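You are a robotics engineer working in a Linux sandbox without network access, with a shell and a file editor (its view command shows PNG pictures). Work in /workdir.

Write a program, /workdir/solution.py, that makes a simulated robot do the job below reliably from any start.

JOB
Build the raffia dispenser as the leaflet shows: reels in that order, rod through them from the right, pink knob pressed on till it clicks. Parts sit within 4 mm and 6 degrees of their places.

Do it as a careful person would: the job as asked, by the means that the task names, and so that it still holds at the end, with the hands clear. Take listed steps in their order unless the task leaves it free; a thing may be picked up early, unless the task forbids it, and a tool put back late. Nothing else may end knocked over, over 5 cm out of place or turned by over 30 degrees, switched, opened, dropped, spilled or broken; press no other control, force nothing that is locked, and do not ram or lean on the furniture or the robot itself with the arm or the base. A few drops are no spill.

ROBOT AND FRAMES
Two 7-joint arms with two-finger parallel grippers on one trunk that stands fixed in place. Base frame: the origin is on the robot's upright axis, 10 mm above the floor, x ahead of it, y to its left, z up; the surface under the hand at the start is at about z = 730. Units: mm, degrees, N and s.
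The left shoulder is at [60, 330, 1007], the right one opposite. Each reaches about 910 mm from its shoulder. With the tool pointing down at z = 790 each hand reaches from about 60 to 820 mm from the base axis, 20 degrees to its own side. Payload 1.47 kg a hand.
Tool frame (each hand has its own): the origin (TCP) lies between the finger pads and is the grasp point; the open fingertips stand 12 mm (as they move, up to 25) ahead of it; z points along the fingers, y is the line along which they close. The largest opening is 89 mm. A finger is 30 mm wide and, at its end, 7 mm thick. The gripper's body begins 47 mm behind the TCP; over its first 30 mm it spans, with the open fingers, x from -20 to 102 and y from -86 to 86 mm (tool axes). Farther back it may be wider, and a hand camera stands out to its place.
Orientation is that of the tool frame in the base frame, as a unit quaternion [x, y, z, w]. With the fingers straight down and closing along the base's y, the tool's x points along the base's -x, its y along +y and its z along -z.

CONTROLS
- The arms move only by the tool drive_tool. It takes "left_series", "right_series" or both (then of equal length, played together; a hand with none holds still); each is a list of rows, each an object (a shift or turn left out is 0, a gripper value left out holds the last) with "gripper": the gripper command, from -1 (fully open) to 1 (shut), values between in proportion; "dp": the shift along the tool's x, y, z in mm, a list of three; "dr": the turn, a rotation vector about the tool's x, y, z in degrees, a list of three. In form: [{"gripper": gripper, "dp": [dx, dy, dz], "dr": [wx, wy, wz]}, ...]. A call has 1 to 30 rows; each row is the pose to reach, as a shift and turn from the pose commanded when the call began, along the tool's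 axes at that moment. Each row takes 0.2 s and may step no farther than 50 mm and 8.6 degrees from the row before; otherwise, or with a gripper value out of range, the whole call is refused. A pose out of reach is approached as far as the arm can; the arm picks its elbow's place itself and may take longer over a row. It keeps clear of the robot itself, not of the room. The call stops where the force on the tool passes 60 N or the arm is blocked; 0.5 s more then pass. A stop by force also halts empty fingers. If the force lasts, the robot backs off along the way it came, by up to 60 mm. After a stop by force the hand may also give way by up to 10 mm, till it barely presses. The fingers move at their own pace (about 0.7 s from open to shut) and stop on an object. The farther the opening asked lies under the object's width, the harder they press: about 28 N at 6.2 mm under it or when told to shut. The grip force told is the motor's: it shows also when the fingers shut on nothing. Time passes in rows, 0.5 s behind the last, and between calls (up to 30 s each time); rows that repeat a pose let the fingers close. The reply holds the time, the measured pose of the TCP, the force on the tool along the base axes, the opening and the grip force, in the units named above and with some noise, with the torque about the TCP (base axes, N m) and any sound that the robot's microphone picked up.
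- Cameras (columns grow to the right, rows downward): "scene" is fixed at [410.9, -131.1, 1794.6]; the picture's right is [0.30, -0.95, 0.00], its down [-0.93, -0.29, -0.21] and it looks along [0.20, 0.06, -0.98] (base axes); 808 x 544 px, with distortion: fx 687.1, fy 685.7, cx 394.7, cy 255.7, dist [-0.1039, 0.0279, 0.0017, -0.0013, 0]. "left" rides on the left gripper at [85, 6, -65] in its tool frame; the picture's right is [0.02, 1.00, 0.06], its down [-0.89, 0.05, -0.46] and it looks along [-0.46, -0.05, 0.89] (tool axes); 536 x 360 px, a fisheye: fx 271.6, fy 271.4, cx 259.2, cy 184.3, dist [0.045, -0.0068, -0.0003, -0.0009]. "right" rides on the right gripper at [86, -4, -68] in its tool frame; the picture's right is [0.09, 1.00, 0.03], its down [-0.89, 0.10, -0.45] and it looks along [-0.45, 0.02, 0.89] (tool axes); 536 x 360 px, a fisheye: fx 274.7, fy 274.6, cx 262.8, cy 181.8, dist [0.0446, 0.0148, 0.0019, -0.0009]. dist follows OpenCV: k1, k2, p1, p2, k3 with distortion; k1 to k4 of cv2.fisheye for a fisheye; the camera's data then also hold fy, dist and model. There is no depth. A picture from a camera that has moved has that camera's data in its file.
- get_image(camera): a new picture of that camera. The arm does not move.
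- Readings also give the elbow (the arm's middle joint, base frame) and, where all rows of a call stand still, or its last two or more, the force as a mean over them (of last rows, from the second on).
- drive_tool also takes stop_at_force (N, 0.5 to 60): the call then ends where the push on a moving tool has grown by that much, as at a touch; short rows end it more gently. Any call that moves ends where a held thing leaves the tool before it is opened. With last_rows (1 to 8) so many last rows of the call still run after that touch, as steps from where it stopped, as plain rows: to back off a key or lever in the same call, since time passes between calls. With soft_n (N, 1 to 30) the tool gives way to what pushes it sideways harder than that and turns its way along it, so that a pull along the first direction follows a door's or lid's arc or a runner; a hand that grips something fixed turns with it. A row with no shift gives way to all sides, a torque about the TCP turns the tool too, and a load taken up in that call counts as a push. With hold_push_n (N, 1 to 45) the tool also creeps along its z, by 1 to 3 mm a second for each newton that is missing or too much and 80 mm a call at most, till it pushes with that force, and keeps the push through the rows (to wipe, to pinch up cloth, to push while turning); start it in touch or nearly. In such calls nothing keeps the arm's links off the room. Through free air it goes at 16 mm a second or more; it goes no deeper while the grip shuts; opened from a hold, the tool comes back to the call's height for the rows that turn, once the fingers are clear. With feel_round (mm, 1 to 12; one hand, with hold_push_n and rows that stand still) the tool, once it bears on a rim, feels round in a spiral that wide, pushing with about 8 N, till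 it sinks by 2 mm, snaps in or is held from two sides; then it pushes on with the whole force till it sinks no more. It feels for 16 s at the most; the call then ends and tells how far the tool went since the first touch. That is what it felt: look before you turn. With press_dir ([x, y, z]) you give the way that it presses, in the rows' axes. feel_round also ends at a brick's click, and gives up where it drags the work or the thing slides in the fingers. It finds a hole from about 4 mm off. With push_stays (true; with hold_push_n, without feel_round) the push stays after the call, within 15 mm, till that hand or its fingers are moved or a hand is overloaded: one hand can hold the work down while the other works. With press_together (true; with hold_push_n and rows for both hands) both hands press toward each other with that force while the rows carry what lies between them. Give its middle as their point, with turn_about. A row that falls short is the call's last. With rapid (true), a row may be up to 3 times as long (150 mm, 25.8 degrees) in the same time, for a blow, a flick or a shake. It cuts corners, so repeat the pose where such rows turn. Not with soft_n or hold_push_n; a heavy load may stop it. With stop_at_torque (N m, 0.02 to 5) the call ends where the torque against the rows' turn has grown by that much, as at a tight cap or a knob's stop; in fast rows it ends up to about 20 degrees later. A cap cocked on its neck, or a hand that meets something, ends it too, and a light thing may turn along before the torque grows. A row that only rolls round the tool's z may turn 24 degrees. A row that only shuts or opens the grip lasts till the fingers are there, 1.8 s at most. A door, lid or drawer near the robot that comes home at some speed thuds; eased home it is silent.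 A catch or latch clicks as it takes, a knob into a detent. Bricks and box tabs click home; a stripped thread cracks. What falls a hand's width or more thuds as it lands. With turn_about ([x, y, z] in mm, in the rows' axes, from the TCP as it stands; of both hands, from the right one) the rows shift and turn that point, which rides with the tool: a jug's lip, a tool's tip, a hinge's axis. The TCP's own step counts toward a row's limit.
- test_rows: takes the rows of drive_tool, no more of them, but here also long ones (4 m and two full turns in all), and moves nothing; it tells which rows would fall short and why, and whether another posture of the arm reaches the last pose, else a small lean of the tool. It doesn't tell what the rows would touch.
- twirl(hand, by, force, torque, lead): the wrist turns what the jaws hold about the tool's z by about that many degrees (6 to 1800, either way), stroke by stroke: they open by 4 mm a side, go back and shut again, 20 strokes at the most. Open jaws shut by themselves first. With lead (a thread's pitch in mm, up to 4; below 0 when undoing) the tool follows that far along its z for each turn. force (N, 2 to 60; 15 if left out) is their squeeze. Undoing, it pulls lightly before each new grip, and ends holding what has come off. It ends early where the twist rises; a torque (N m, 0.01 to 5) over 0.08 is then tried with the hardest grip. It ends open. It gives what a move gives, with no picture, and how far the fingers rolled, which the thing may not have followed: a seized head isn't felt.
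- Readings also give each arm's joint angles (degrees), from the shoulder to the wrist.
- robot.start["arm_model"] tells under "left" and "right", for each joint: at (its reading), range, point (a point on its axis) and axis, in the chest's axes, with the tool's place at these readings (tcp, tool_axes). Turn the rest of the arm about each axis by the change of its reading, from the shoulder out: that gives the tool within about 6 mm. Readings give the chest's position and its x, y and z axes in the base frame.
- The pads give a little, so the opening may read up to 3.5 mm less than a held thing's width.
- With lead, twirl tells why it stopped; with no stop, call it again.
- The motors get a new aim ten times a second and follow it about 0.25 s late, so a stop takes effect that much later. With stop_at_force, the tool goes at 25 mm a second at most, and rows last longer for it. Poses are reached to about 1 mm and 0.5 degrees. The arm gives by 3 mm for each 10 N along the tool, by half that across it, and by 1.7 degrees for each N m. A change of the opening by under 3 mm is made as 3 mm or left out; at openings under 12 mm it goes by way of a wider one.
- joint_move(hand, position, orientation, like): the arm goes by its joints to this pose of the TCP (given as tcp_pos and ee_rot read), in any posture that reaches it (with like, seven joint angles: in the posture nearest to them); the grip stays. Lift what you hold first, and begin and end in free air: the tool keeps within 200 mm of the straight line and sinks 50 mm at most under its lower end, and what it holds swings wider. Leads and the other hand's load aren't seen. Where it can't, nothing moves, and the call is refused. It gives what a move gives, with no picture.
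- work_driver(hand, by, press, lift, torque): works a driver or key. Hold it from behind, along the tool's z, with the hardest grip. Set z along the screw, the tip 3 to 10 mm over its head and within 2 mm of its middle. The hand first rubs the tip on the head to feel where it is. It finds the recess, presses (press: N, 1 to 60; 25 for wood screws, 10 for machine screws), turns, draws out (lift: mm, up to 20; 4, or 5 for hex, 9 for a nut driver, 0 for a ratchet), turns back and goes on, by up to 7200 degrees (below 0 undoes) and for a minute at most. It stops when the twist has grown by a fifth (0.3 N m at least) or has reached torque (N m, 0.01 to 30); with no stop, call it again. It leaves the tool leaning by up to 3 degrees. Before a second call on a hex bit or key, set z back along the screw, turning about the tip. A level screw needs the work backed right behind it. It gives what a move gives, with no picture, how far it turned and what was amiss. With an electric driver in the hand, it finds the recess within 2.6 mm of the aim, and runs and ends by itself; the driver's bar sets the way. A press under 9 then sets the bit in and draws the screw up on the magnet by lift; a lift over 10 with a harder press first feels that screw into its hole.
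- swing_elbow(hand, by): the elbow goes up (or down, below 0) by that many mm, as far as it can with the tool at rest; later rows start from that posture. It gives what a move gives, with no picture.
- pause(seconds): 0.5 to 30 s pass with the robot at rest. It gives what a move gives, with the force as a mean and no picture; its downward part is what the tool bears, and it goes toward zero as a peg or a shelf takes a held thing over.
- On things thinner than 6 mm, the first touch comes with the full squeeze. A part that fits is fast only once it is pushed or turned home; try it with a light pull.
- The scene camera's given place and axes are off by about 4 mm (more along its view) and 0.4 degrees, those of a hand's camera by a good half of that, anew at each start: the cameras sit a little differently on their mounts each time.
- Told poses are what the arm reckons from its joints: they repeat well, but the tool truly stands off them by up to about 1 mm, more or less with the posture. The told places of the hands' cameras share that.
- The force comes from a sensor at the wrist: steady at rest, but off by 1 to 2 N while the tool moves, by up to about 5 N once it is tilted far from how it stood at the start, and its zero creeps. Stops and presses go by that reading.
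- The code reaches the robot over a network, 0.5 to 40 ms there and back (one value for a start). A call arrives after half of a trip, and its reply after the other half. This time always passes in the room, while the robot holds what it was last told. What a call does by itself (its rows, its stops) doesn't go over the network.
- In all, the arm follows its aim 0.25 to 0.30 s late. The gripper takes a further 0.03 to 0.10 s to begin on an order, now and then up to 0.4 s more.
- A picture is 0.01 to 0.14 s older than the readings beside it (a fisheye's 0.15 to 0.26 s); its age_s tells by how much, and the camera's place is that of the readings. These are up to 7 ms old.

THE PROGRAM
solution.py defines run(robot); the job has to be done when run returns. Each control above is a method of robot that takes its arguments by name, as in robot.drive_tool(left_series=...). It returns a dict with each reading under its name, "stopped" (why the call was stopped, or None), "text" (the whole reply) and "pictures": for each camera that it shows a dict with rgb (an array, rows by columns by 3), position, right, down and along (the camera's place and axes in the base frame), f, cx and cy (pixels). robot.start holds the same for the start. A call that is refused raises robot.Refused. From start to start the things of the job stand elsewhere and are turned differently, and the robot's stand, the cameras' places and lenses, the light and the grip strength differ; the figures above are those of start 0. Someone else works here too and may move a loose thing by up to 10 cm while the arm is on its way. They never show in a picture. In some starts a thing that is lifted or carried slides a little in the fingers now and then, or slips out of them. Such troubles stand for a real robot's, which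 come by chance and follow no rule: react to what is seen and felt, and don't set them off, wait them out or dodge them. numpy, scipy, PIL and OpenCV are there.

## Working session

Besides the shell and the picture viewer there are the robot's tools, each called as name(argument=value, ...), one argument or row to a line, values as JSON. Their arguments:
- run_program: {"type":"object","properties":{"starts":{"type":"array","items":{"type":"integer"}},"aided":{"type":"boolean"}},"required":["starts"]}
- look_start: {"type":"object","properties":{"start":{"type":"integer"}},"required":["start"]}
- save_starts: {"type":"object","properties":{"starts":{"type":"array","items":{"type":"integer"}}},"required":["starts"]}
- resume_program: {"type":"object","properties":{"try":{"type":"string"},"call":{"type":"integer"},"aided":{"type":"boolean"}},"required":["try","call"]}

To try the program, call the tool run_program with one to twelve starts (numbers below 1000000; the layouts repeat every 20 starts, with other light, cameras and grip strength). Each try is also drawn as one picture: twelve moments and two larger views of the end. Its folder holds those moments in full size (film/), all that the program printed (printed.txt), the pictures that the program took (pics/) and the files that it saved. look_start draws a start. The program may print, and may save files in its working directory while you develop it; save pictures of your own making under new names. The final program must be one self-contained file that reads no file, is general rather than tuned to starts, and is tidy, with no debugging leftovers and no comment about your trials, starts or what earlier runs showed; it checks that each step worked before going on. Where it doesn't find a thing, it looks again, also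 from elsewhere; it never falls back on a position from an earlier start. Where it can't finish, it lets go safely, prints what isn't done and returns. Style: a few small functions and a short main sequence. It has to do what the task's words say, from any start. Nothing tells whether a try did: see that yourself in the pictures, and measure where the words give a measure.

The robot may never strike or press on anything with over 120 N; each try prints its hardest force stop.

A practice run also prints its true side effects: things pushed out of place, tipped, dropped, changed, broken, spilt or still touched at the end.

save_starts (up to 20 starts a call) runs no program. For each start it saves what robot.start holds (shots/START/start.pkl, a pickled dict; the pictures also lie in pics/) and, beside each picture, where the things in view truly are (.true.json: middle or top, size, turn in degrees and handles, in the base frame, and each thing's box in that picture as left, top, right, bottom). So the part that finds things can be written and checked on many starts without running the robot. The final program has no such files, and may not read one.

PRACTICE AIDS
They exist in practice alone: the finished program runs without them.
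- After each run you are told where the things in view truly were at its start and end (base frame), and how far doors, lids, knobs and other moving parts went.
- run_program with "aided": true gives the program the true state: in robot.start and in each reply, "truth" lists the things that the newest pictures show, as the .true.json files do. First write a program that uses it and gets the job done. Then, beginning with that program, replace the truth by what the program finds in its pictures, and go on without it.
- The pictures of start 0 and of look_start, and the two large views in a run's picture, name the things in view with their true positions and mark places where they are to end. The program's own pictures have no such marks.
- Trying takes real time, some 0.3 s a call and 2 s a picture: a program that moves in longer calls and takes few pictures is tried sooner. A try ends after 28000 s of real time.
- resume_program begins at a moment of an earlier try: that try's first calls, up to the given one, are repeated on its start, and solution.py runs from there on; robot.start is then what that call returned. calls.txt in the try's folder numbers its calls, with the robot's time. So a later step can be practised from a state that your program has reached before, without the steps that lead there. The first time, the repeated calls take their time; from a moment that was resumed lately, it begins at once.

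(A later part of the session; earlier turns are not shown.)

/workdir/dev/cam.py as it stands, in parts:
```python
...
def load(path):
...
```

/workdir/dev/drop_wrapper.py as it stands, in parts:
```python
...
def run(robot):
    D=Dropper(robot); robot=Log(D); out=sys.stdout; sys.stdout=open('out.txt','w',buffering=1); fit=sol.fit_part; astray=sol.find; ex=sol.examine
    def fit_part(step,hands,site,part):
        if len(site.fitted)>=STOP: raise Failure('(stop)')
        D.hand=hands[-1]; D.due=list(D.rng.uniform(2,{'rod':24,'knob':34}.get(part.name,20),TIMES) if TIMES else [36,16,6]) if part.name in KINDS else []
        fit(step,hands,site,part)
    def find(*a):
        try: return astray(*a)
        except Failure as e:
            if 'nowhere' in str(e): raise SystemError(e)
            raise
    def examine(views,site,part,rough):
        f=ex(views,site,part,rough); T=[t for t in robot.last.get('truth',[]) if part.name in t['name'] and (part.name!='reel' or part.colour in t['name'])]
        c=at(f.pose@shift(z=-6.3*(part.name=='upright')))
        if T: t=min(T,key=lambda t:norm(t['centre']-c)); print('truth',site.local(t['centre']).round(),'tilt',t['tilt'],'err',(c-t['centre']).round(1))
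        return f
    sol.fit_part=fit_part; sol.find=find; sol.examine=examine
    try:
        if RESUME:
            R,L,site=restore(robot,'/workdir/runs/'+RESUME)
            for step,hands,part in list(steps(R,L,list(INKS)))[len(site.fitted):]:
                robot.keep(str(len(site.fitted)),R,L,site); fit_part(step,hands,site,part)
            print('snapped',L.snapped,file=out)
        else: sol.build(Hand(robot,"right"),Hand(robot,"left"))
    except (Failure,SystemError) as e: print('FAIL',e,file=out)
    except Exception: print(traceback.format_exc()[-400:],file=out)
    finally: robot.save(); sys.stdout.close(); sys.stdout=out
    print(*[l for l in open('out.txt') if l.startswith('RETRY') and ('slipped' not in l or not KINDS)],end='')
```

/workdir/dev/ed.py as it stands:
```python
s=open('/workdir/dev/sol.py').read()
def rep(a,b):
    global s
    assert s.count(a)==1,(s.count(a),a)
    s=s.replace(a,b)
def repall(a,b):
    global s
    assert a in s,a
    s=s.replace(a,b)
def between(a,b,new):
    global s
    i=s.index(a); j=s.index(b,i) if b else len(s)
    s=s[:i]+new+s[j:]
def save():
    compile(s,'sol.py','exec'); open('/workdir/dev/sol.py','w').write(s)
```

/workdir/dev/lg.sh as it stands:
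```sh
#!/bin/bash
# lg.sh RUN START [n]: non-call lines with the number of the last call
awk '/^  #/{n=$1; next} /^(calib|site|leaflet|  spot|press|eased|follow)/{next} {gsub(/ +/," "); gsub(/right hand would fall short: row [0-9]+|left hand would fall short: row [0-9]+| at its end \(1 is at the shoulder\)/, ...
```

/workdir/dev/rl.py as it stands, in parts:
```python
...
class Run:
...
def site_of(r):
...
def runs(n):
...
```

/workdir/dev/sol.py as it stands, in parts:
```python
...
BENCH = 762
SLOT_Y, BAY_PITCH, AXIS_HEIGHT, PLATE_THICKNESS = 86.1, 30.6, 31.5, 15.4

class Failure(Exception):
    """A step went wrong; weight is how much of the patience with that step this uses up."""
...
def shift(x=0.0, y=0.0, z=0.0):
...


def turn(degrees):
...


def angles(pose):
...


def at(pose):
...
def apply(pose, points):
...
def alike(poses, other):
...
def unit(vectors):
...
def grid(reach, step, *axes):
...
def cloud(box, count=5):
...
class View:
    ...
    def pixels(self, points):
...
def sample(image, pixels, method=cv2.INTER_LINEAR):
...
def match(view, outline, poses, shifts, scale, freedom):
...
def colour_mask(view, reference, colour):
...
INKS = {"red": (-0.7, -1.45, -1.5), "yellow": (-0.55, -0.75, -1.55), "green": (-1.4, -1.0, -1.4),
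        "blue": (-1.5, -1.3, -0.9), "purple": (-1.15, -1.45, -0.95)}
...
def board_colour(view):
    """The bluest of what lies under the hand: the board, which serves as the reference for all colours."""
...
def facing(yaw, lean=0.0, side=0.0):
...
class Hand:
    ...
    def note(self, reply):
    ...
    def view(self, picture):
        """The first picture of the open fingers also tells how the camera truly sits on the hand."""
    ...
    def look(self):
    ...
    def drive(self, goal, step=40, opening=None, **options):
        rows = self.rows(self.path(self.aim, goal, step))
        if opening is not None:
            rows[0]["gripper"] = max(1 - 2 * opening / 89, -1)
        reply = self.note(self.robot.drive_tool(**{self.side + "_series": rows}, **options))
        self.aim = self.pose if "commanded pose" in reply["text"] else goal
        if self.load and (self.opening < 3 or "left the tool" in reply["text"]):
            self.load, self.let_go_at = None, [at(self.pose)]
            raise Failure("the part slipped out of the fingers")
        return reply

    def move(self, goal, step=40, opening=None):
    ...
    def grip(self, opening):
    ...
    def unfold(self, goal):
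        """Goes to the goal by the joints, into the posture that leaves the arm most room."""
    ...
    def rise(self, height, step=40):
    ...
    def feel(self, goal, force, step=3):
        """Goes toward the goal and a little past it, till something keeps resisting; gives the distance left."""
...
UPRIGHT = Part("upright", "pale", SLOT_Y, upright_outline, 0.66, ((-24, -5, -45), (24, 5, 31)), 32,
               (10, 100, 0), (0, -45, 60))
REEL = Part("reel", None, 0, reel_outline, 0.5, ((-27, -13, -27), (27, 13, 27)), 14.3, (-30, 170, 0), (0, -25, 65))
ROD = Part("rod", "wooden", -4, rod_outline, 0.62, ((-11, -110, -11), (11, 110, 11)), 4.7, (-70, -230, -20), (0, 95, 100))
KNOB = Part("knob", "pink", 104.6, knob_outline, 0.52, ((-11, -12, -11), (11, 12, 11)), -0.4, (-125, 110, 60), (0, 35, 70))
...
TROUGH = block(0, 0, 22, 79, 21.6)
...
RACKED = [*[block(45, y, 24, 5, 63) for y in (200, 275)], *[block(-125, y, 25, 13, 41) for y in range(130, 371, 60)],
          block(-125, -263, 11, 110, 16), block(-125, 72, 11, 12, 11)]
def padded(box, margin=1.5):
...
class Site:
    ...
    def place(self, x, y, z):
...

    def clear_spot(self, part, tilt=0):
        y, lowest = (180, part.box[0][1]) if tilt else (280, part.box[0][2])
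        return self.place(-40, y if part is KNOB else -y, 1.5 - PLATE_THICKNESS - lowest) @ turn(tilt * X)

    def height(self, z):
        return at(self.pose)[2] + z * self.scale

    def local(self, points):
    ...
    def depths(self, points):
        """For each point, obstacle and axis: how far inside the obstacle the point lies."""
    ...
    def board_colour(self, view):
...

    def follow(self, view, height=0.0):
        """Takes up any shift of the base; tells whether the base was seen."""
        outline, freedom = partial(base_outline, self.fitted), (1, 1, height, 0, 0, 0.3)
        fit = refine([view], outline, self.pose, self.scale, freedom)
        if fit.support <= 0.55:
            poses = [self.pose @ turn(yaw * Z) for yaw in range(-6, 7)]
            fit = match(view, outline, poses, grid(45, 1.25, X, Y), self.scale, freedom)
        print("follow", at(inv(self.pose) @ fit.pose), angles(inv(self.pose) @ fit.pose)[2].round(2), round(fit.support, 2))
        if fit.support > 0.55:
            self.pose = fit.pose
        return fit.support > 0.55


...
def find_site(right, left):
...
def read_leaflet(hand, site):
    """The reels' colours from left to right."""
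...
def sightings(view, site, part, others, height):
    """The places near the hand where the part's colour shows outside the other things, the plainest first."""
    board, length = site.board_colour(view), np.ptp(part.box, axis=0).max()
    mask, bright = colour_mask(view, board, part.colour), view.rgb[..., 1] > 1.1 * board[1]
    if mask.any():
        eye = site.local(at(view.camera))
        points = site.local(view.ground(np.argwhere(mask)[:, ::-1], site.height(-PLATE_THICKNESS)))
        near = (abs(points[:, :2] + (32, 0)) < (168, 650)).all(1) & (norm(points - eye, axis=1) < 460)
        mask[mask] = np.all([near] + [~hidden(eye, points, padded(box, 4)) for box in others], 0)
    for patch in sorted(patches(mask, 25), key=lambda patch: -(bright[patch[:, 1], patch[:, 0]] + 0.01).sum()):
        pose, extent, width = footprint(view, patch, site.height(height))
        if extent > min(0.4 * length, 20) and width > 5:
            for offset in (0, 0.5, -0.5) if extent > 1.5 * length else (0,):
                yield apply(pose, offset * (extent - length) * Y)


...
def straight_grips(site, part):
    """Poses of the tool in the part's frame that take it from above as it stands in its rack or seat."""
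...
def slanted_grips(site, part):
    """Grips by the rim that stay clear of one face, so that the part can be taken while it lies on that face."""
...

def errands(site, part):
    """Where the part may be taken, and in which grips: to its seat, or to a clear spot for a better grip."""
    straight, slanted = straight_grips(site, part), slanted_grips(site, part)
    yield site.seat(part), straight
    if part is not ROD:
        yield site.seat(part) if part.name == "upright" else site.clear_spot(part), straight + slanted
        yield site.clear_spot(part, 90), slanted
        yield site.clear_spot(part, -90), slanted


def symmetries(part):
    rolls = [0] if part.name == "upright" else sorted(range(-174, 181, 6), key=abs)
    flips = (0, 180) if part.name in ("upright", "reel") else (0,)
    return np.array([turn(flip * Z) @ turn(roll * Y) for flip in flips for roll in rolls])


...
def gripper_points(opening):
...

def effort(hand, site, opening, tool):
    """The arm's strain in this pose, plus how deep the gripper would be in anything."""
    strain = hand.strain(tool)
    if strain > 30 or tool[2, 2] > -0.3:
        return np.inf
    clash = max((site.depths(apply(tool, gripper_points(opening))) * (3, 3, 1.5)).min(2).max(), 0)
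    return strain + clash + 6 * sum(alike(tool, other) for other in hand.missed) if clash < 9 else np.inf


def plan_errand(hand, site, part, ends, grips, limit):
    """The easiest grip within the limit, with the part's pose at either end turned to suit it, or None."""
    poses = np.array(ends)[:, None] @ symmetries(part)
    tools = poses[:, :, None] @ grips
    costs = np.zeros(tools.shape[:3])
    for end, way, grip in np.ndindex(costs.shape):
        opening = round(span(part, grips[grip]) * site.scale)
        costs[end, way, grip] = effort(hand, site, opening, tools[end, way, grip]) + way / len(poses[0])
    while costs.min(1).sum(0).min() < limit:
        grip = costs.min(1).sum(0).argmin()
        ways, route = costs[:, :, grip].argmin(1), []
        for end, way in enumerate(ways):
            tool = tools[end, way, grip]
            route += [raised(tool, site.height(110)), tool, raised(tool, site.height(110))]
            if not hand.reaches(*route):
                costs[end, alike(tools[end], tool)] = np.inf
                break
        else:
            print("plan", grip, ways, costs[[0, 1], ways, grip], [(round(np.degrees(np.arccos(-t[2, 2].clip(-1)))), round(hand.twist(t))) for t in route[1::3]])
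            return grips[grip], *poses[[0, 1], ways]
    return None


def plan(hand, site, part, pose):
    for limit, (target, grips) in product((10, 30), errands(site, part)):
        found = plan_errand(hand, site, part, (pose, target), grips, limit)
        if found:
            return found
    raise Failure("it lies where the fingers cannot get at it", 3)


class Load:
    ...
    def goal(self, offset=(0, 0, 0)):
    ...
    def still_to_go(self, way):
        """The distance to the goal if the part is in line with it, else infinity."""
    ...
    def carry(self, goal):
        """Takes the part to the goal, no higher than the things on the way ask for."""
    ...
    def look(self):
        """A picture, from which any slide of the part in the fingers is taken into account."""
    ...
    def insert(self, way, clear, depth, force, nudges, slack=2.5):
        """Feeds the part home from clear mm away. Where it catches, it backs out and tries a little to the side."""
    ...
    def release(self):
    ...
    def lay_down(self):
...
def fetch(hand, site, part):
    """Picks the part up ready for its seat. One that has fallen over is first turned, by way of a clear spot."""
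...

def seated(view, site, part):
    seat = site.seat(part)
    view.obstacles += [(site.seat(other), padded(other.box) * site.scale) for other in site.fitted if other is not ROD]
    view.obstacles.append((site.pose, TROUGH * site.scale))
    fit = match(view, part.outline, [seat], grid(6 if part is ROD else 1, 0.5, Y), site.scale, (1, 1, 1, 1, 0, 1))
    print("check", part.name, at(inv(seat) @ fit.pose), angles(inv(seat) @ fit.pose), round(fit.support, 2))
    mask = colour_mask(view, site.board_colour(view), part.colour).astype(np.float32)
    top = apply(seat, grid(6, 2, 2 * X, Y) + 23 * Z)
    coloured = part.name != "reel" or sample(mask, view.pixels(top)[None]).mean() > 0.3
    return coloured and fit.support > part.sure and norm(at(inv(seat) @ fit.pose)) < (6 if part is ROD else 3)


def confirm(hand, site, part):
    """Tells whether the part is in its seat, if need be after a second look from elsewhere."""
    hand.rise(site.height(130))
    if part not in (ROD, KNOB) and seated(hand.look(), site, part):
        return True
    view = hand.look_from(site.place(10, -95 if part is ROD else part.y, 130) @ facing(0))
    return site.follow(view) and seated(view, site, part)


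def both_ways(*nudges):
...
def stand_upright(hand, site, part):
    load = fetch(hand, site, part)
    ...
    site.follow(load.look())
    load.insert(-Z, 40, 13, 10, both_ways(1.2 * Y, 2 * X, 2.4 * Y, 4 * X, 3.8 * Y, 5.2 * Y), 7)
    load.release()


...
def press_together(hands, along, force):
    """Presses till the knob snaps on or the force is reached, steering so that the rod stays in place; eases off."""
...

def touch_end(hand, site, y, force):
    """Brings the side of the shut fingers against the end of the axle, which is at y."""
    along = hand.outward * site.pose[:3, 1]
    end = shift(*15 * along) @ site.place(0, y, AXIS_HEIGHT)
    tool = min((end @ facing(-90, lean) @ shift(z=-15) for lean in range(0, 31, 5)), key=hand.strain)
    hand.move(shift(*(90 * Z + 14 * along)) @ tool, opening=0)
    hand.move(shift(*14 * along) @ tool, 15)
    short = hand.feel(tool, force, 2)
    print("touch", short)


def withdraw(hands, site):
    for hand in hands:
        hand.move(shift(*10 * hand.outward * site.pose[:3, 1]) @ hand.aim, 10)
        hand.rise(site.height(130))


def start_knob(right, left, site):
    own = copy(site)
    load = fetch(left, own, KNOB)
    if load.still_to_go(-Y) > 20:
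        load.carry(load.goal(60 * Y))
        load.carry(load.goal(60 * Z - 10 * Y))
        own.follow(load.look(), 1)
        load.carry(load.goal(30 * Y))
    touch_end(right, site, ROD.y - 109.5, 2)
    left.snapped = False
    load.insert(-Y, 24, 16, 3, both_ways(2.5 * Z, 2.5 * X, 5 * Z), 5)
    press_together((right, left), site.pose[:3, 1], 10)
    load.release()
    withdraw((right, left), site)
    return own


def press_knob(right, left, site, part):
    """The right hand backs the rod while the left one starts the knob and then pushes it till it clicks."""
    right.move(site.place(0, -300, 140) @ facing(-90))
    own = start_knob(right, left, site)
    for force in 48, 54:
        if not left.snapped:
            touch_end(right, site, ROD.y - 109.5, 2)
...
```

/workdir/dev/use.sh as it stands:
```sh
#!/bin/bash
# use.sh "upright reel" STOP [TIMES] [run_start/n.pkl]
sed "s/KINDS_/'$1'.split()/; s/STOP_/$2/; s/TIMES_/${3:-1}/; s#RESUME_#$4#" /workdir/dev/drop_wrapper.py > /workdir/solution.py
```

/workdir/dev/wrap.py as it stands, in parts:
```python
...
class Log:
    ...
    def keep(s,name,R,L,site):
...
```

```bash
cd /workdir/dev; cat > t21.py <<'EOF'
from rl import *
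import re
for r in runs(22):
    site_of(r); txt=open(r.dir+'/out.txt').read().split('KEEP')[1:]; o=[]
    for k in 0,1:
        site=pickle.load(open(r.dir+'/%d.pkl'%(k+1),'rb'))[6]; n=0
        for l in txt[k].split('\n'):
            m=re.match(r'  #(\d+)',l)
            if m: n=int(m[1]); continue
            if l.startswith('held') and len(o)==2*k or l.startswith('check') and len(o)==2*k+1:
                T=[site.local(t['centre']) for t in r.log[n][2]['truth'] if 'upright' in t['name']]; c=min(T,key=lambda c:abs(c[1]-(2*k-1)*86))
                o.append('%5.1f %5.1f'%tuple(c[:2]))
    B=[site.local(t['centre']) for t in r.log[n][2]['truth'] if 'base' in t['name']]
    print(r.dir[-3:],'%.3f'%site.scale,' | '.join(o),B[0].round(1))
EOF
python t21.py
```

```text
101 0.988   0.3 -86.3 |   1.3 -87.3 |  -0.1  85.7 |   0.9  84.7 [ 0.3 -1.3  2.8]
103 0.972   0.1 -87.1 |   0.1 -87.1 |   0.5  85.8 |   1.4  84.7 [ 0.1 -1.1  3.3]
104 0.932   0.2 -86.0 |   0.2 -86.0 |  -0.2  86.2 |   0.8  86.1 [ 0.5 -0.9  3.9]
106 0.971   0.3 -86.6 |   0.3 -86.6 |   1.0  86.8 |   1.0  85.8 [ 1.1 -0.8  4. ]
108 0.930  -0.6 -87.2 |  -0.6 -87.2 |   0.1  86.3 |   0.1  86.3 [0.6 0.2 2.6]
112 0.971   0.8 -86.1 |   0.8 -86.1 |   0.5  86.2 |   0.5  86.2 [-0.1 -0.3  3.2]
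113 0.996   0.0 -86.8 |  -0.0 -85.8 |  -0.6  86.2 |   0.4  86.3 [-0.5 -0.2  3.3]
t94 0.958  -0.7 -85.7 |  -0.7 -85.7 |  -1.2  85.9 |  -0.2  86.0 [-0.4  0.3  3.4]
t96 0.997   0.6 -85.6 |   0.6 -85.6 |  -0.6  86.6 |  -0.7  85.6 [-0.1  0.   3.6]
t97 0.986  -0.2 -86.4 |  -0.3 -85.4 |   0.4  87.3 |   0.5  86.3 [-0.6  0.4  3. ]
```

```bash
cd /workdir; for f in runs/022_*/out.txt; do awk '/^KEEP 8/{p=1} p&&/^held knob/&&!d{getline; printf "%s | ",$0; d=1} p&&/^insert/{printf "ins %s ",$NF} p&&/^touch/{printf "t%.1f ",$2} p&&/^press/{n++; l=$0} p&&/^eased/{split(l,a,"]"); printf "%d rows %s] ",n,a[1]; n=0} END{print ""}' $f | sed 's/  */ /g; s/follow //; s/press //g'; done
```

```text
[ 0.15 -1.31 -0.16] -0.02 0.88 | t-0.6 ins 0.2 7 rows [-10.6 10.41] t-0.9 t0.6 22 rows [-24.79 23.51] 
[-0.31 -1.09 -0.09] -0.14 0.89 | t-0.6 ins 1.5 5 rows [-6.3 6.38] 
[ 0.16 -0.84 -0.28] -0.06 0.77 | t-0.3 ins 0.4 4 rows [-10.36 8.98] t-0.8 t0.5 10 rows [-14.55 14.3 ] 
[0.29 0.49 1.55] -0.16 0.84 | t0.1 ins 0.0 7 rows [-10.4 10.5] 
[-0.88 -1.33 -0.27] 0.01 0.95 | t-0.1 ins 0.8 7 rows [-10.82 9.9 ] t-0.7 t1.1 14 rows [-19.11 19.9 ] 
[ 1.11 0.06 -0.84] -0.06 0.83 | t-0.5 ins 0.3 6 rows [-11.82 10.64] t-0.2 t-0.5 10 rows [-12.04 11.95] 
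[-0.29 -0.29 0.25] -0.16 0.88 | t0.2 ins 1.3 7 rows [-10.71 9.92] t0.0 t0.2 11 rows [-15.92 14.95] 
[-0.5 0.01 0.09] -0.08 0.82 | t-0.2 ins 2.6 5 rows [-10.74 9.7 ] t-0.2 t0.8 16 rows [-28.54 27.9 ] 
[-0.18 0.01 -0.91] -0.23 0.78 | t-0.5 ins 4.1 6 rows [-10.35 9.71] 
[ 0.26 -0. 0.61] -0.12 0.9 | t-0.2 ins 1.1 7 rows [-7.86 7.79] 
```

```bash
cd /workdir/dev; cat > e.py <<'EOF'
from ed import *
between('def seated(','def confirm(','''def seated(view, site, part):
    """Tells whether the view shows the part in its seat. Rod and knob may still stand a little proud."""
    seat, play = site.seat(part), 6 if part in (ROD, KNOB) else 1
    view.obstacles += [(site.seat(other), padded(other.box) * site.scale) for other in site.fitted if other is not ROD]
    view.obstacles.append((site.pose, TROUGH * site.scale))
    fit = match(view, part.outline, [seat], grid(play, 0.5, Y), site.scale, (1, 1, 1, 1, 0, 1))
    print("check", part.name, at(inv(seat) @ fit.pose), angles(inv(seat) @ fit.pose), round(fit.support, 2))
    mask = colour_mask(view, site.board_colour(view), part.colour).astype(np.float32)
    top = view.pixels(apply(seat, grid(6, 2, 2 * X, Y) + 23 * Z))
    coloured = part.name != "reel" or sample(mask, top[None]).mean() > 0.3
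    return coloured and fit.support > part.sure and norm(at(inv(seat) @ fit.pose)) < play + 2


''')
between('def touch_end(',None,'''def touch_end(hand, site, y, force):
    """Brings the side of the shut fingers against the end of the axle, which is at y."""
    along = hand.outward * site.pose[:3, 1]
    end = shift(*15 * along) @ site.place(0, y, AXIS_HEIGHT)
    tool = min((end @ facing(-90, lean) @ shift(z=-15) for lean in range(0, 31, 5)), key=hand.strain)
    hand.move(shift(*(90 * Z + 16 * along)) @ tool, opening=0)
    hand.move(shift(*16 * along) @ tool, 15)
    short = hand.feel(tool, force, 2)
    print("touch", short)


def withdraw(right, left, site):
    for hand in right, left:
        hand.move(shift(*10 * hand.outward * site.pose[:3, 1]) @ hand.aim, 10)
        hand.rise(site.height(130))
    left.move(site.place(-100, 400, 220) @ facing(200))


def start_knob(right, left, site):
    """The left hand feeds the knob onto the rod, going by its own view of the base, while the right backs the rod."""
    right.move(site.place(0, -300, 140) @ facing(-90))
    load = fetch(left, copy(site), KNOB)
    if load.still_to_go(-Y) > 20:
        load.carry(load.goal(60 * Y))
        load.carry(load.goal(60 * Z - 10 * Y))
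        load.site.follow(load.look(), height_play=1)
        load.carry(load.goal(30 * Y))
    touch_end(right, site, HEAD_Y, 2)
    load.insert(-Y, 24, 16, 3, both_ways(2.5 * Z, 2.5 * X, 5 * Z), 6)
    press_together((right, left), site.pose[:3, 1], 10)
    load.release()
    withdraw(right, left, site)


def press_knob(right, left, site, part):
    """Starts the knob unless it is on the rod already, then pushes it with the shut fingers till it clicks."""
    if not (left.snapped or left.let_go_at and confirm(right, site, part)):
        start_knob(right, left, site)
    if not left.snapped and confirm(right, site, part):
        touch_end(right, site, HEAD_Y, 2)
        touch_end(left, site, part.y + 14, 3)
        press_together((right, left), site.pose[:3, 1], 50)
        withdraw(right, left, site)


def park(hand, site):
    hand.unfold(site.place(-120, 175 + 225 * hand.outward, 240) @ facing(30 + 30 * hand.outward))


def recover(hand, site):
    """Lets go safely and takes the hand out of the way."""
    hand.note(hand.robot.pause(seconds=0.5))
    hand.aim = hand.pose
    with suppress(Failure):
        if hand.load:
            hand.load.lay_down()
    hand.load = None
    if hand.holding:
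        hand.grip(hand.opening + 14)
    with suppress(Failure):
        hand.rise(site.height(170), 15)
    with suppress(hand.robot.Refused):
        park(hand, site)


def fit_part(step, hands, site, part):
    """Does the step, over again if need be, till the part is seen in its seat."""
    patience = 7
    while patience > 0:
        trouble = Failure("it does not sit home")
        try:
            step(*hands, site, part)
        except (Failure, hands[0].robot.Refused) as failure:
            print("RETRY", part.name, failure)
            trouble = failure
            for hand in reversed(hands):
                recover(hand, site)
        if confirm(hands[0], site, part) and (part is not KNOB or hands[-1].snapped):
            site.fitted.append(part)
            hands[0].let_go_at = []
            return
        patience -= getattr(trouble, "weight", 1)
    raise Failure("the %s %s could not be fitted (%s)" % (part.colour, part.name, trouble))


def steps(right, left, order):
    for y in -SLOT_Y, SLOT_Y:
        yield stand_upright, [right], UPRIGHT._replace(y=y)
    for bay, colour in enumerate(order):
        yield lay_reel, [right], REEL._replace(colour=colour, y=(2 - bay) * BAY_PITCH)
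    yield thread_rod, [right], ROD
    yield press_knob, [right, left], KNOB


def run(robot):
    right, left = Hand(robot, "right"), Hand(robot, "left")
    missing = ["upright"] * 2 + ["reel"] * len(INKS) + ["rod", "knob"]
    try:
        site = find_site(right, left)
        for step, hands, part in steps(right, left, read_leaflet(right, site)):
            robot.keep(str(len(site.fitted)), right, left, site)
            fit_part(step, hands, site, part)
            missing.remove(part.name)
        right.rise(site.height(220))
    except (Failure, robot.Refused) as failure:
        print("Not finished: %s. Still to be fitted: %s." % (failure, ", ".join(missing) or "nothing"))
''')
rep('SLOT_Y, BAY_PITCH, AXIS_HEIGHT, PLATE_THICKNESS = 86.1, 30.6, 31.5, 15.4','SLOT_Y, HEAD_Y, BAY_PITCH, AXIS_HEIGHT, PLATE_THICKNESS = 86.1, -113.5, 30.6, 31.5, 15.4')
rep('def follow(self, view, height=0.0)','def follow(self, view, height_play=0.0)'); rep('(1, 1, height, 0, 0, 0.3)','(1, 1, height_play, 0, 0, 0.3)')
rep('both_ways(1.2 * Y, 2 * X, 2.4 * Y, 4 * X, 3.8 * Y, 5.2 * Y)','both_ways(-1.2 * Y, 2 * X, -2.4 * Y, 4 * X, -3.8 * Y, -5.2 * Y)')
save()
EOF
python e.py; sed -i 's/else: sol.build(Hand(robot,"right"),Hand(robot,"left"))/else: sol.run(robot)/; s/if l.startswith(.RETRY.) and/if l.startswith(("RETRY","Not fin")) and/' drop_wrapper.py; ./use.sh "upright" 2 2; grep -n "Not fin" drop_wrapper.py | wc -l
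```

```text
1
```

run_program(
  starts=[62,63,71,120],
  aided=true,
)

```text
start 62: the program ran to its end; ended at 236 s after 140 calls; force stops 0; side effects: none; picture: runs/023_start62/film.png
truly, at the start (base frame, mm): dispenser upright middle [526.0, 21.0, 787.0], turned -173.0 degrees; dispenser upright middle [518.0, 93.0, 787.0], turned -173.0 degrees; red raffia reel middle [357.0, 50.0, 776.0], turned -54.0 degrees; yellow raffia reel middle [371.0, -65.0, 776.0], turned -55.0 degrees; green raffia reel middle [344.0, 165.0, 776.0], turned -53.0 degrees; blue raffia reel middle [364.0, -7.0, 776.0], turned -54.0 degrees; purple raffia reel middle [351.0, 108.0, 776.0], turned -53.0 degrees; dispenser rod middle [414.0, -442.0, 766.0], turned -38.0 degrees; end knob middle [377.0, -120.0, 761.0], turned -85.0 degrees; yellow t-shirt middle [543.0, 389.0, 773.0], its own corners (two of the hem, then the upper outer ends) [[486.0, 357.0, 739.0], [531.0, 410.0, 739.0], [649.0, 390.0, 739.0], [572.0, 353.0, 739.0]], the middle of its top edge [561.0, 369.0, 815.0], 17% lying open; dispenser base middle [505.0, -176.0, 765.0], turned -83.0 degrees; raffia dispenser project board middle [467.0, -180.0, 751.0], turned -83.0 degrees; raffia dispenser leaflet middle [749.0, -176.0, 871.0], turned -80.0 degrees
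truly, at the end (base frame, mm): dispenser upright middle [515.0, -258.0, 787.0], turned -173.0 degrees; dispenser upright middle [495.0, -93.0, 787.0], turned -173.0 degrees; red raffia reel middle [357.0, 50.0, 776.0], turned -52.0 degrees; yellow raffia reel middle [371.0, -65.0, 776.0], turned -53.0 degrees; green raffia reel middle [344.0, 165.0, 776.0], turned -51.0 degrees; blue raffia reel middle [364.0, -7.0, 776.0], turned -52.0 degrees; purple raffia reel middle [351.0, 108.0, 776.0], turned -55.0 degrees; dispenser rod middle [414.0, -442.0, 766.0], turned -26.0 degrees; end knob middle [377.0, -120.0, 761.0], turned -104.0 degrees; dispenser base middle [505.0, -176.0, 765.0], turned -83.0 degrees; raffia dispenser project board middle [467.0, -180.0, 751.0], turned -83.0 degrees; raffia dispenser leaflet middle [749.0, -176.0, 871.0], turned -80.0 degrees; yellow t-shirt middle [543.0, 389.0, 773.0], its own corners (two of the hem, then the upper outer ends) [[486.0, 357.0, 739.0], [531.0, 410.0, 739.0], [649.0, 390.0, 739.0], [572.0, 353.0, 739.0]], the middle of its top edge [561.0, 369.0, 815.0], 17% lying open
Not finished: (stop). Still to be fitted: reel, reel, reel, reel, reel, rod, knob.

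start 63: the program ran to its end; ended at 273 s after 155 calls; force stops 0; side effects: none; picture: runs/023_start63/film.png
truly, at the start (base frame, mm): dispenser upright middle [526.0, 31.0, 785.0], turned -174.0 degrees; dispenser upright middle [518.0, 104.0, 785.0], turned -174.0 degrees; red raffia reel middle [356.0, 62.0, 774.0], turned -132.0 degrees; yellow raffia reel middle [369.0, -54.0, 774.0], turned 110.0 degrees; green raffia reel middle [344.0, 178.0, 774.0], turned -132.0 degrees; blue raffia reel middle [362.0, 4.0, 774.0], turned -132.0 degrees; purple raffia reel middle [350.0, 120.0, 774.0], turned -132.0 degrees; dispenser rod middle [410.0, -434.0, 764.0], turned -33.0 degrees; end knob middle [375.0, -110.0, 759.0], turned -85.0 degrees; dispenser base middle [503.0, -167.0, 763.0], turned -84.0 degrees; raffia dispenser project board middle [464.0, -171.0, 749.0], turned -84.0 degrees; yellow t-shirt middle [545.0, 397.0, 771.0], its own corners (two of the hem, then the upper outer ends) [[488.0, 366.0, 737.0], [533.0, 419.0, 737.0], [651.0, 398.0, 737.0], [573.0, 361.0, 737.0]], the middle of its top edge [563.0, 377.0, 813.0], 17% lying open; raffia dispenser leaflet middle [755.0, -50.0, 869.0], turned -92.0 degrees
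truly, at the end (base frame, mm): dispenser upright middle [512.0, -251.0, 785.0], turned -174.0 degrees; dispenser upright middle [495.0, -84.0, 785.0], turned -174.0 degrees; red raffia reel middle [356.0, 62.0, 774.0], turned -66.0 degrees; yellow raffia reel middle [369.0, -54.0, 774.0], turned -65.0 degrees; green raffia reel middle [344.0, 178.0, 774.0], turned -85.0 degrees; blue raffia reel middle [362.0, 4.0, 774.0], turned -60.0 degrees; purple raffia reel middle [350.0, 120.0, 774.0], turned -67.0 degrees; dispenser rod middle [410.0, -434.0, 764.0], turned 6.0 degrees; end knob middle [375.0, -110.0, 759.0], turned -171.0 degrees; dispenser base middle [503.0, -167.0, 763.0], turned -84.0 degrees; raffia dispenser project board middle [464.0, -171.0, 749.0], turned -84.0 degrees; raffia dispenser leaflet middle [755.0, -50.0, 869.0], turned -92.0 degrees; yellow t-shirt middle [545.0, 397.0, 771.0], its own corners (two of the hem, then the upper outer ends) [[488.0, 366.0, 737.0], [533.0, 419.0, 737.0], [651.0, 398.0, 737.0], [573.0, 361.0, 737.0]], the middle of its top edge [563.0, 377.0, 813.0], 17% lying open
Not finished: (stop). Still to be fitted: reel, reel, reel, reel, reel, rod, knob.

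start 71: the program ran to its end; ended at 245 s after 127 calls; force stops 0; side effects: none; picture: runs/023_start71/film.png
truly, at the start (base frame, mm): dispenser upright middle [528.0, -99.0, 781.0], turned 174.0 degrees; dispenser upright middle [535.0, -26.0, 781.0], turned 174.0 degrees; red raffia reel middle [369.0, -33.0, 770.0], turned -178.0 degrees; yellow raffia reel middle [357.0, -149.0, 770.0], turned -178.0 degrees; green raffia reel middle [381.0, 82.0, 770.0], turned -178.0 degrees; blue raffia reel middle [363.0, -91.0, 770.0], turned -178.0 degrees; purple raffia reel middle [375.0, 25.0, 770.0], turned -178.0 degrees; dispenser rod middle [316.0, -527.0, 760.0], turned -91.0 degrees; end knob middle [351.0, -205.0, 755.0], turned -96.0 degrees; dispenser base middle [464.0, -287.0, 758.0], turned -96.0 degrees; raffia dispenser project board middle [425.0, -283.0, 744.0], turned -96.0 degrees; raffia dispenser leaflet middle [738.0, -405.0, 864.0], turned -101.0 degrees; yellow t-shirt middle [624.0, 256.0, 767.0], its own corners (two of the hem, then the upper outer ends) [[562.0, 237.0, 733.0], [617.0, 279.0, 733.0], [728.0, 234.0, 733.0], [644.0, 214.0, 733.0]], the middle of its top edge [638.0, 232.0, 809.0], 17% lying open
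truly, at the end (base frame, mm): dispenser upright middle [528.0, -96.0, 781.0], turned 174.0 degrees; dispenser upright middle [515.0, -135.0, 773.0], turned -104.0 degrees; red raffia reel middle [369.0, -33.0, 770.0], turned -127.0 degrees; yellow raffia reel middle [357.0, -149.0, 770.0], turned -117.0 degrees; green raffia reel middle [381.0, 82.0, 770.0], turned -124.0 degrees; blue raffia reel middle [363.0, -91.0, 770.0], turned -125.0 degrees; purple raffia reel middle [375.0, 25.0, 770.0], turned -126.0 degrees; dispenser rod middle [316.0, -527.0, 760.0], turned -114.0 degrees; end knob middle [351.0, -204.0, 755.0], turned -94.0 degrees; dispenser base middle [464.0, -287.0, 758.0], turned -96.0 degrees; raffia dispenser project board middle [425.0, -283.0, 744.0], turned -96.0 degrees; raffia dispenser leaflet middle [738.0, -405.0, 864.0], turned -101.0 degrees; yellow t-shirt middle [624.0, 256.0, 767.0], its own corners (two of the hem, then the upper outer ends) [[562.0, 237.0, 733.0], [617.0, 279.0, 733.0], [728.0, 234.0, 733.0], [644.0, 214.0, 733.0]], the middle of its top edge [638.0, 232.0, 809.0], 17% lying open; lighthouse project board middle [540.0, -295.0, 458.0], turned -96.0 degrees
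RETRY upright it lies where the fingers cannot get at it
 RETRY upright it lies where the fingers cannot get at it
 Not finished: the pale upright could not be fitted (it lies where the fingers cannot get at it). Still to be fitted: upright, upright, reel, reel, reel, reel, reel, rod, knob.

start 120: the program ran to its end; ended at 631 s after 305 calls; force stops 0; side effects: none; picture: runs/023_start120/film.png
truly, at the start (base frame, mm): dispenser upright middle [727.0, 13.0, 778.0], turned 176.0 degrees; dispenser upright middle [732.0, 84.0, 778.0], turned 176.0 degrees; red raffia reel middle [570.0, 72.0, 767.0], turned -174.0 degrees; yellow raffia reel middle [562.0, -42.0, 767.0], turned -175.0 degrees; green raffia reel middle [578.0, 185.0, 767.0], turned -174.0 degrees; blue raffia reel middle [566.0, 15.0, 767.0], turned -175.0 degrees; purple raffia reel middle [574.0, 129.0, 767.0], turned -174.0 degrees; dispenser rod middle [535.0, -413.0, 758.0], turned -87.0 degrees; end knob middle [558.0, -96.0, 753.0], turned -94.0 degrees; raffia dispenser project board middle [633.0, -170.0, 743.0], turned -94.0 degrees; dispenser base middle [671.0, -173.0, 756.0], turned -94.0 degrees
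truly, at the end (base frame, mm): dispenser upright middle [677.0, -91.0, 778.0], turned 176.0 degrees; dispenser upright middle [664.0, -254.0, 778.0], turned 176.0 degrees; red raffia reel middle [570.0, 72.0, 767.0], turned -18.0 degrees; yellow raffia reel middle [562.0, -42.0, 767.0], turned -11.0 degrees; green raffia reel middle [578.0, 185.0, 767.0], turned -28.0 degrees; blue raffia reel middle [566.0, 15.0, 767.0], turned -13.0 degrees; purple raffia reel middle [574.0, 129.0, 767.0], turned -27.0 degrees; dispenser rod middle [535.0, -413.0, 758.0], turned -86.0 degrees; end knob middle [558.0, -96.0, 753.0], turned -102.0 degrees; dispenser base middle [670.0, -173.0, 756.0], turned -94.0 degrees; raffia dispenser project board middle [633.0, -170.0, 743.0], turned -94.0 degrees; raffia dispenser leaflet middle [929.0, -189.0, 863.0], turned -92.0 degrees
RETRY upright the fingers missed the upright
 RETRY upright the fingers missed the upright
 RETRY upright the fingers missed the upright
 RETRY upright the fingers missed the upright
 Not finished: (stop). Still to be fitted: reel, reel, reel, reel, reel, rod, knob.
```

```bash
cd /workdir; for k in 62 63 71 120; do echo == $k; dev/lg.sh 23 $k 400 | awk '/insert/{if($NF>2.5||$0!~/\[0\. 0\. 0\.\]/)print; next} /held/{if($4!=0)print; next} /RETRY|examined|test|REFUSED|plan|truth/{print}' | sed 's/upright //; s/the part slipped out of the fingers//' | cut -c1-110; done
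```

```text
== 62
#23 plan 12 [0 0] [0. 0.] [(0, 120), (0, 148)]
#37 RETRY 
#49 plan 12 [0 0] [0. 0.] [(0, 114), (0, 128)]
#60 RETRY 
#85 truth [ 38. 206. 6.] tilt 90 err [-0.1 0.8 -0.7]
#85 examined [ 37.33 234.38 8. ] [ 37.67 200.73 4.8 ] [ 0.01 -0. 1. -0.01 -1. -0. ] 0.88 3
#85 plan 33 [0 0] [2.22 2.2 ] [(45, 28), (45, 36)]
#96 RETRY 
#121 truth [ 17. 108. 8.] tilt 57 err [ 0.6 0.7 -0.7]
#121 examined [ 19.18 105.73 8. ] [ 18.23 102.79 10.36] [-0.04 0.53 0.84 0.11 -0.84 0.54] 0.91 3
#121 plan 30 [0 0] [0.85 1. ] [(28, -138), (30, -144)]
== 63
#26 plan 12 [0 0] [0. 0.] [(0, 118), (0, 146)]
#40 RETRY 
#52 plan 12 [0 0] [0. 0.] [(0, 113), (0, 127)]
#62 RETRY 
#87 truth [ 45. 274. 26.] tilt 0 err [ 44.9 224.1 -39.5]
#87 examined [109.95 489.52 8. ] [120.46 495.88 -11.16] [-0.49 -0.01 0.87 0.83 -0.32 0.46] 0.39 3
#100 truth [ 45. 274. 26.] tilt 0 err [-0.5 0.6 -1.1]
#100 examined [ 58.05 251.57 8. ] [ 44.38 274.44 31.84] [ 0. 1. -0. -0. 0. 1.] 0.86 3
#100 plan 12 [0 0] [0. 0.] [(0, 112), (0, 126)]
#111 RETRY 
#136 truth [ 34. 210. 6.] tilt 90 err [-0.7 1.2 -0.6]
#136 examined [ 33.58 234.97 8. ] [ 33.37 204.63 5.27] [ 0. -0. 1. 0.01 -1. -0. ] 0.89 3
#136 plan 33 [0 0] [2.2 2.2] [(45, 28), (45, 34)]
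== 71
#23 plan 12 [0 0] [0. 0.] [(0, 111), (0, 150)]
#33 RETRY 
#58 truth [ 45. 275. 27.] tilt 0 err [ 0.2 -0.1 -1.5]
#58 examined [ 58.83 251.8 8. ] [ 44.84 274.59 31.75] [-0.01 -1. 0. 0. 0. 1. ] 0.91 3
#58 plan 12 [0 0] [0. 0.] [(0, -69), (0, 150)]
#69 RETRY 
#94 truth [ 36. 162. 19.] tilt 63 err [-0.3 -0.8 -1.4]
#94 examined [ 38.07 153.12 8. ] [ 37.06 166.37 20.01] [-0.98 0.18 0.03 0.17 0.88 0.45] 0.8 3
#94 RETRY it lies where the fingers cannot get at it
#119 truth [ 36. 161. 19.] tilt 63 err [-0.2 -0.9 -1.2]
#119 examined [ 38.18 152.94 8. ] [ 37.03 166.22 20.18] [-0.98 0.18 0.03 0.17 0.88 0.45] 0.79 3
#119 RETRY it lies where the fingers cannot get at it
== 120
#23 plan 19 [0 0] [0.88 0.88] [(28, 114), (28, 139)]
#34 RETRY 
#59 truth [ 35. 177. 21.] tilt 0 err [ 0.3 0.2 -0.8]
#59 examined [ 43.82 171.09 8. ] [ 35.63 177.49 27.3 ] [ 0.04 1. -0.01 -0.01 0.01 1. ] 0.79 3
#59 plan 15 [0 0] [5.62 0.16] [(12, 117), (12, 139)]
#64 RETRY the fingers missed the upright
#85  test  (row 2: the arm is stretched; short by 8.0 mm and 16.0 degrees; no clear posture reaches the last p
#85 truth [ 47. 200. 26.] tilt 0 err [ 65. 271.6 -37.8]
#85 examined [113.2 488.48 8. ] [ 88.27 490.79 -14.24] [-0.08 0.54 0.84 -0.99 -0.16 0.01] 0.44 2
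#100 truth [ 36. 177. 21.] tilt 0 err [ 0.1 0.2 -0.4]
#100 examined [ 43.87 164.78 8. ] [ 35.65 177.45 27.71] [-0.03 -1. 0.01 -0.01 0.01 1. ] 0.85 3
#100 plan 9 [0 0] [5.3 0.16] [(12, -62), (12, 139)]
#105 RETRY the fingers missed the upright
#126  test  (row 2: the arm is stretched; short by 10.0 mm and 20.0 degrees; no clear posture reaches the last
#126 truth [ 46. 200. 26.] tilt 0 err [ 59.2 277.3 -37.7]
#126 examined [114.06 488.22 8. ] [ 94.43 496.22 -13.99] [ 0.14 0.84 0.52 0.98 -0.18 0.03] 0.42 2
#141 truth [ 35. 177. 21.] tilt 0 err [ 0.1 0.2 -0.6]
#141 examined [ 43.53 164.52 8. ] [ 35.45 177.41 27.55] [-0.04 -1. 0.01 -0. 0.01 1. ] 0.81 3
#141 plan 5 [0 1] [6.04 1.38] [(28, -63), (28, -41)]
#146 RETRY the fingers missed the upright
#167  test  (row 2: the arm is stretched; short by 11.0 mm and 24.0 degrees; no clear posture reaches the last
#167 truth [ 46. 200. 26.] tilt 0 err [ 65. 270.8 -37.6]
#167 examined [113.2 488.26 8. ] [ 87.8 489.74 -13.68] [-0.05 0.58 0.82 -0.99 -0.16 0.06] 0.43 2
#182 truth [ 35. 177. 21.] tilt 0 err [ 0.1 0.2 -0.7]
#182 examined [ 43.05 164.16 8. ] [ 35.27 177.13 27.39] [ 0.03 1. -0. -0.01 0. 1. ] 0.86 3
#182 plan 19 [0 0] [5.03 0.88] [(28, 118), (28, 139)]
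#187 RETRY the fingers missed the upright
#208  test  (row 2: the arm is stretched; short by 10.0 mm and 20.0 degrees; no clear posture reaches the last
#208 truth [ 47. 200. 26.] tilt 0 err [ 67.1 270.9 -37.7]
#208 examined [113.19 488.77 8. ] [ 90.08 490.59 -14.21] [-0.07 0.59 0.81 -0.99 -0.11 0. ] 0.4 2
#223 truth [ 35. 177. 21.] tilt 0 err [ 0.1 0.2 -0.4]
#223 examined [ 43.62 164.11 8. ] [ 35.58 177.51 27.75] [ 0.03 1. -0.01 -0. 0.01 1. ] 0.88 3
#223 plan 27 [0 0] [0.97 1. ] [(29, 30), (30, 51)]
#234 RETRY 
#259 truth [ 26. 102. 38.] tilt 0 err [-0.4 -0.1 -1.5]
#259 examined [ 34.41 101.52 8. ] [ 25.49 102.3 43.49] [ 0.06 1. -0.01 -0.01 0.01 1. ] 0.89 3
#259 plan 12 [0 0] [0. 0.] [(1, 121), (0, 139)]
#285 plan 16 [0 0] [0.29 0.29] [(16, 118), (16, 124)]
#300 RETRY 
```

```bash
cd /workdir/dev; cat > e.py <<'EOF'
from ed import *
between('def errands(','def symmetries','''def errands(site, part):
    """Where the part may be taken, and in which grips: to its seat, or to a clear spot for a better grip."""
    straight, slanted, low = straight_grips(site, part), slanted_grips(site, part), []
    yield site.seat(part), straight
    if part.name == "upright":
        low = [shift(z=z) @ facing(0, lean) @ shift(z=-15) for z in (-3, -20) for lean in (-60, -45, 45, 60)]
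        yield site.seat(part), slanted
    if part is not ROD:
        yield site.clear_spot(part), straight + slanted + low
        yield site.clear_spot(part, 90), slanted
        yield site.clear_spot(part, -90), slanted


''')
between('def effort(','def plan_errand','''def effort(hand, site, opening, tool):
    """The arm's strain in this pose, and much more if the gripper may graze something or has missed there before."""
    strain = hand.strain(tool)
    if strain > 30 or tool[2, 2] > -0.3:
        return np.inf
    clash = (site.depths(apply(tool, gripper_points(opening))) * (3, 3, 1.5)).min(2).max()
    misses = sum(alike(tool, other) for other in hand.missed)
    return strain + np.interp(clash, (0, 2.4, 2.6, 9), (0, 2.4, 30, 40), right=np.inf) + 6 * misses


''')
rep('product((10, 30), errands','product((10, 30, 60), errands')
rep('''    raise Failure("it lies where''','''    hand.let_go_at = []
    raise Failure("it lies where''')
rep('''(168, 650)).all(1)''','''(168, 440 if others else 650)).all(1)''')
save()
EOF
python e.py; grep -h examined ../runs/016_start63/out.txt | tail -1; cat > t22.py <<'EOF'
from rl import *
import time,re
def case(n,k,pk,name='upright',idx=-1):
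    r=Run(n,k); R=r.h['right']; R.reaches=lambda *a:True; site=pickle.load(open(r.dir+'/%d.pkl'%pk,'rb'))[6]; site.racked=[b for b in RACKED if b.mean(0)[1]!=275]
    l=[l for l in open(r.dir+'/out.txt') if l.startswith('examined') and float(l.split()[-2])>.66][idx]; v=list(map(float,re.findall(r'-?\d+\.?\d*',l)))
    y,z=unit(np.array(v[6:9])),unit(np.array(v[9:12])); P=np.eye(4); P[:3,:3]=Rotation.from_matrix(np.c_[np.cross(y,z),y,z]).as_matrix(); t=time.time()
    try: g,p,tg=plan(R,site,UPRIGHT._replace(y=-SLOT_Y),site.place(*v[3:6])@P); print(site.local(at(tg)),tg[2,2].round(2),round(time.time()-t))
    except Failure as e: print(e)
case(23,71,0); case(23,120,0,idx=0); case(16,63,0)
EOF
python t22.py
```

```text
examined upright [ 73.47 118.07  32.  ] [ 87.31 114.04   8.34] [-0.03  1.   -0.    1.    0.03 -0.  ] 0.9 2
plan 92 [1 1] [0.88 2.7 ] [(18, 20), (45, -2)]
[ -40.  -280.    31.1] 1.0 0
plan 2 [0 0] [0.97 1.  ] [(29, 29), (30, 51)]
[  0.  -86.1  31.5] 1.0 0
it lies where the fingers cannot get at it
```

```bash
cd /workdir/dev; cat > e.py <<'EOF'
from ed import *
between('    def clear_spot(','    def height(','''    def clear_spot(self, part, tipped=0 * Z):
        """The part's pose on an empty stretch of the board, standing or tipped over by the given turn."""
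        y, lowest = 180 if tipped.any() else 280, apply(turn(tipped), cloud(part.box))[:, 2].min()
        return self.place(-40, y if part is KNOB else -y, 1.5 - PLATE_THICKNESS - lowest) @ turn(tipped)

''')
rep('''        yield site.clear_spot(part, 90), slanted
        yield site.clear_spot(part, -90), slanted
''','''        yield site.clear_spot(part, 90 * X), slanted
        yield site.clear_spot(part, -90 * X), slanted
    if low:
        yield site.clear_spot(part, -90 * Y), low
''')
rep('for lean in (-60, -45, 45, 60)]','for lean in (-90, -60, -45, 45, 60, 90)]')
save()
EOF
python e.py; python t22.py; ./use.sh "reel" 7 1
```

```text
plan 93 [1 1] [0.88 2.7 ] [(18, 20), (45, -2)]
[ -40.  -280.    31.1] 1.0 0
plan 2 [0 0] [0.97 1.  ] [(29, 29), (30, 51)]
[  0.  -86.1  31.5] 1.0 0
plan 5 [0 1] [0.  0.5] [(0, 129), (0, -22)]
[ -40.  -180.    10.1] 0.0 0
```

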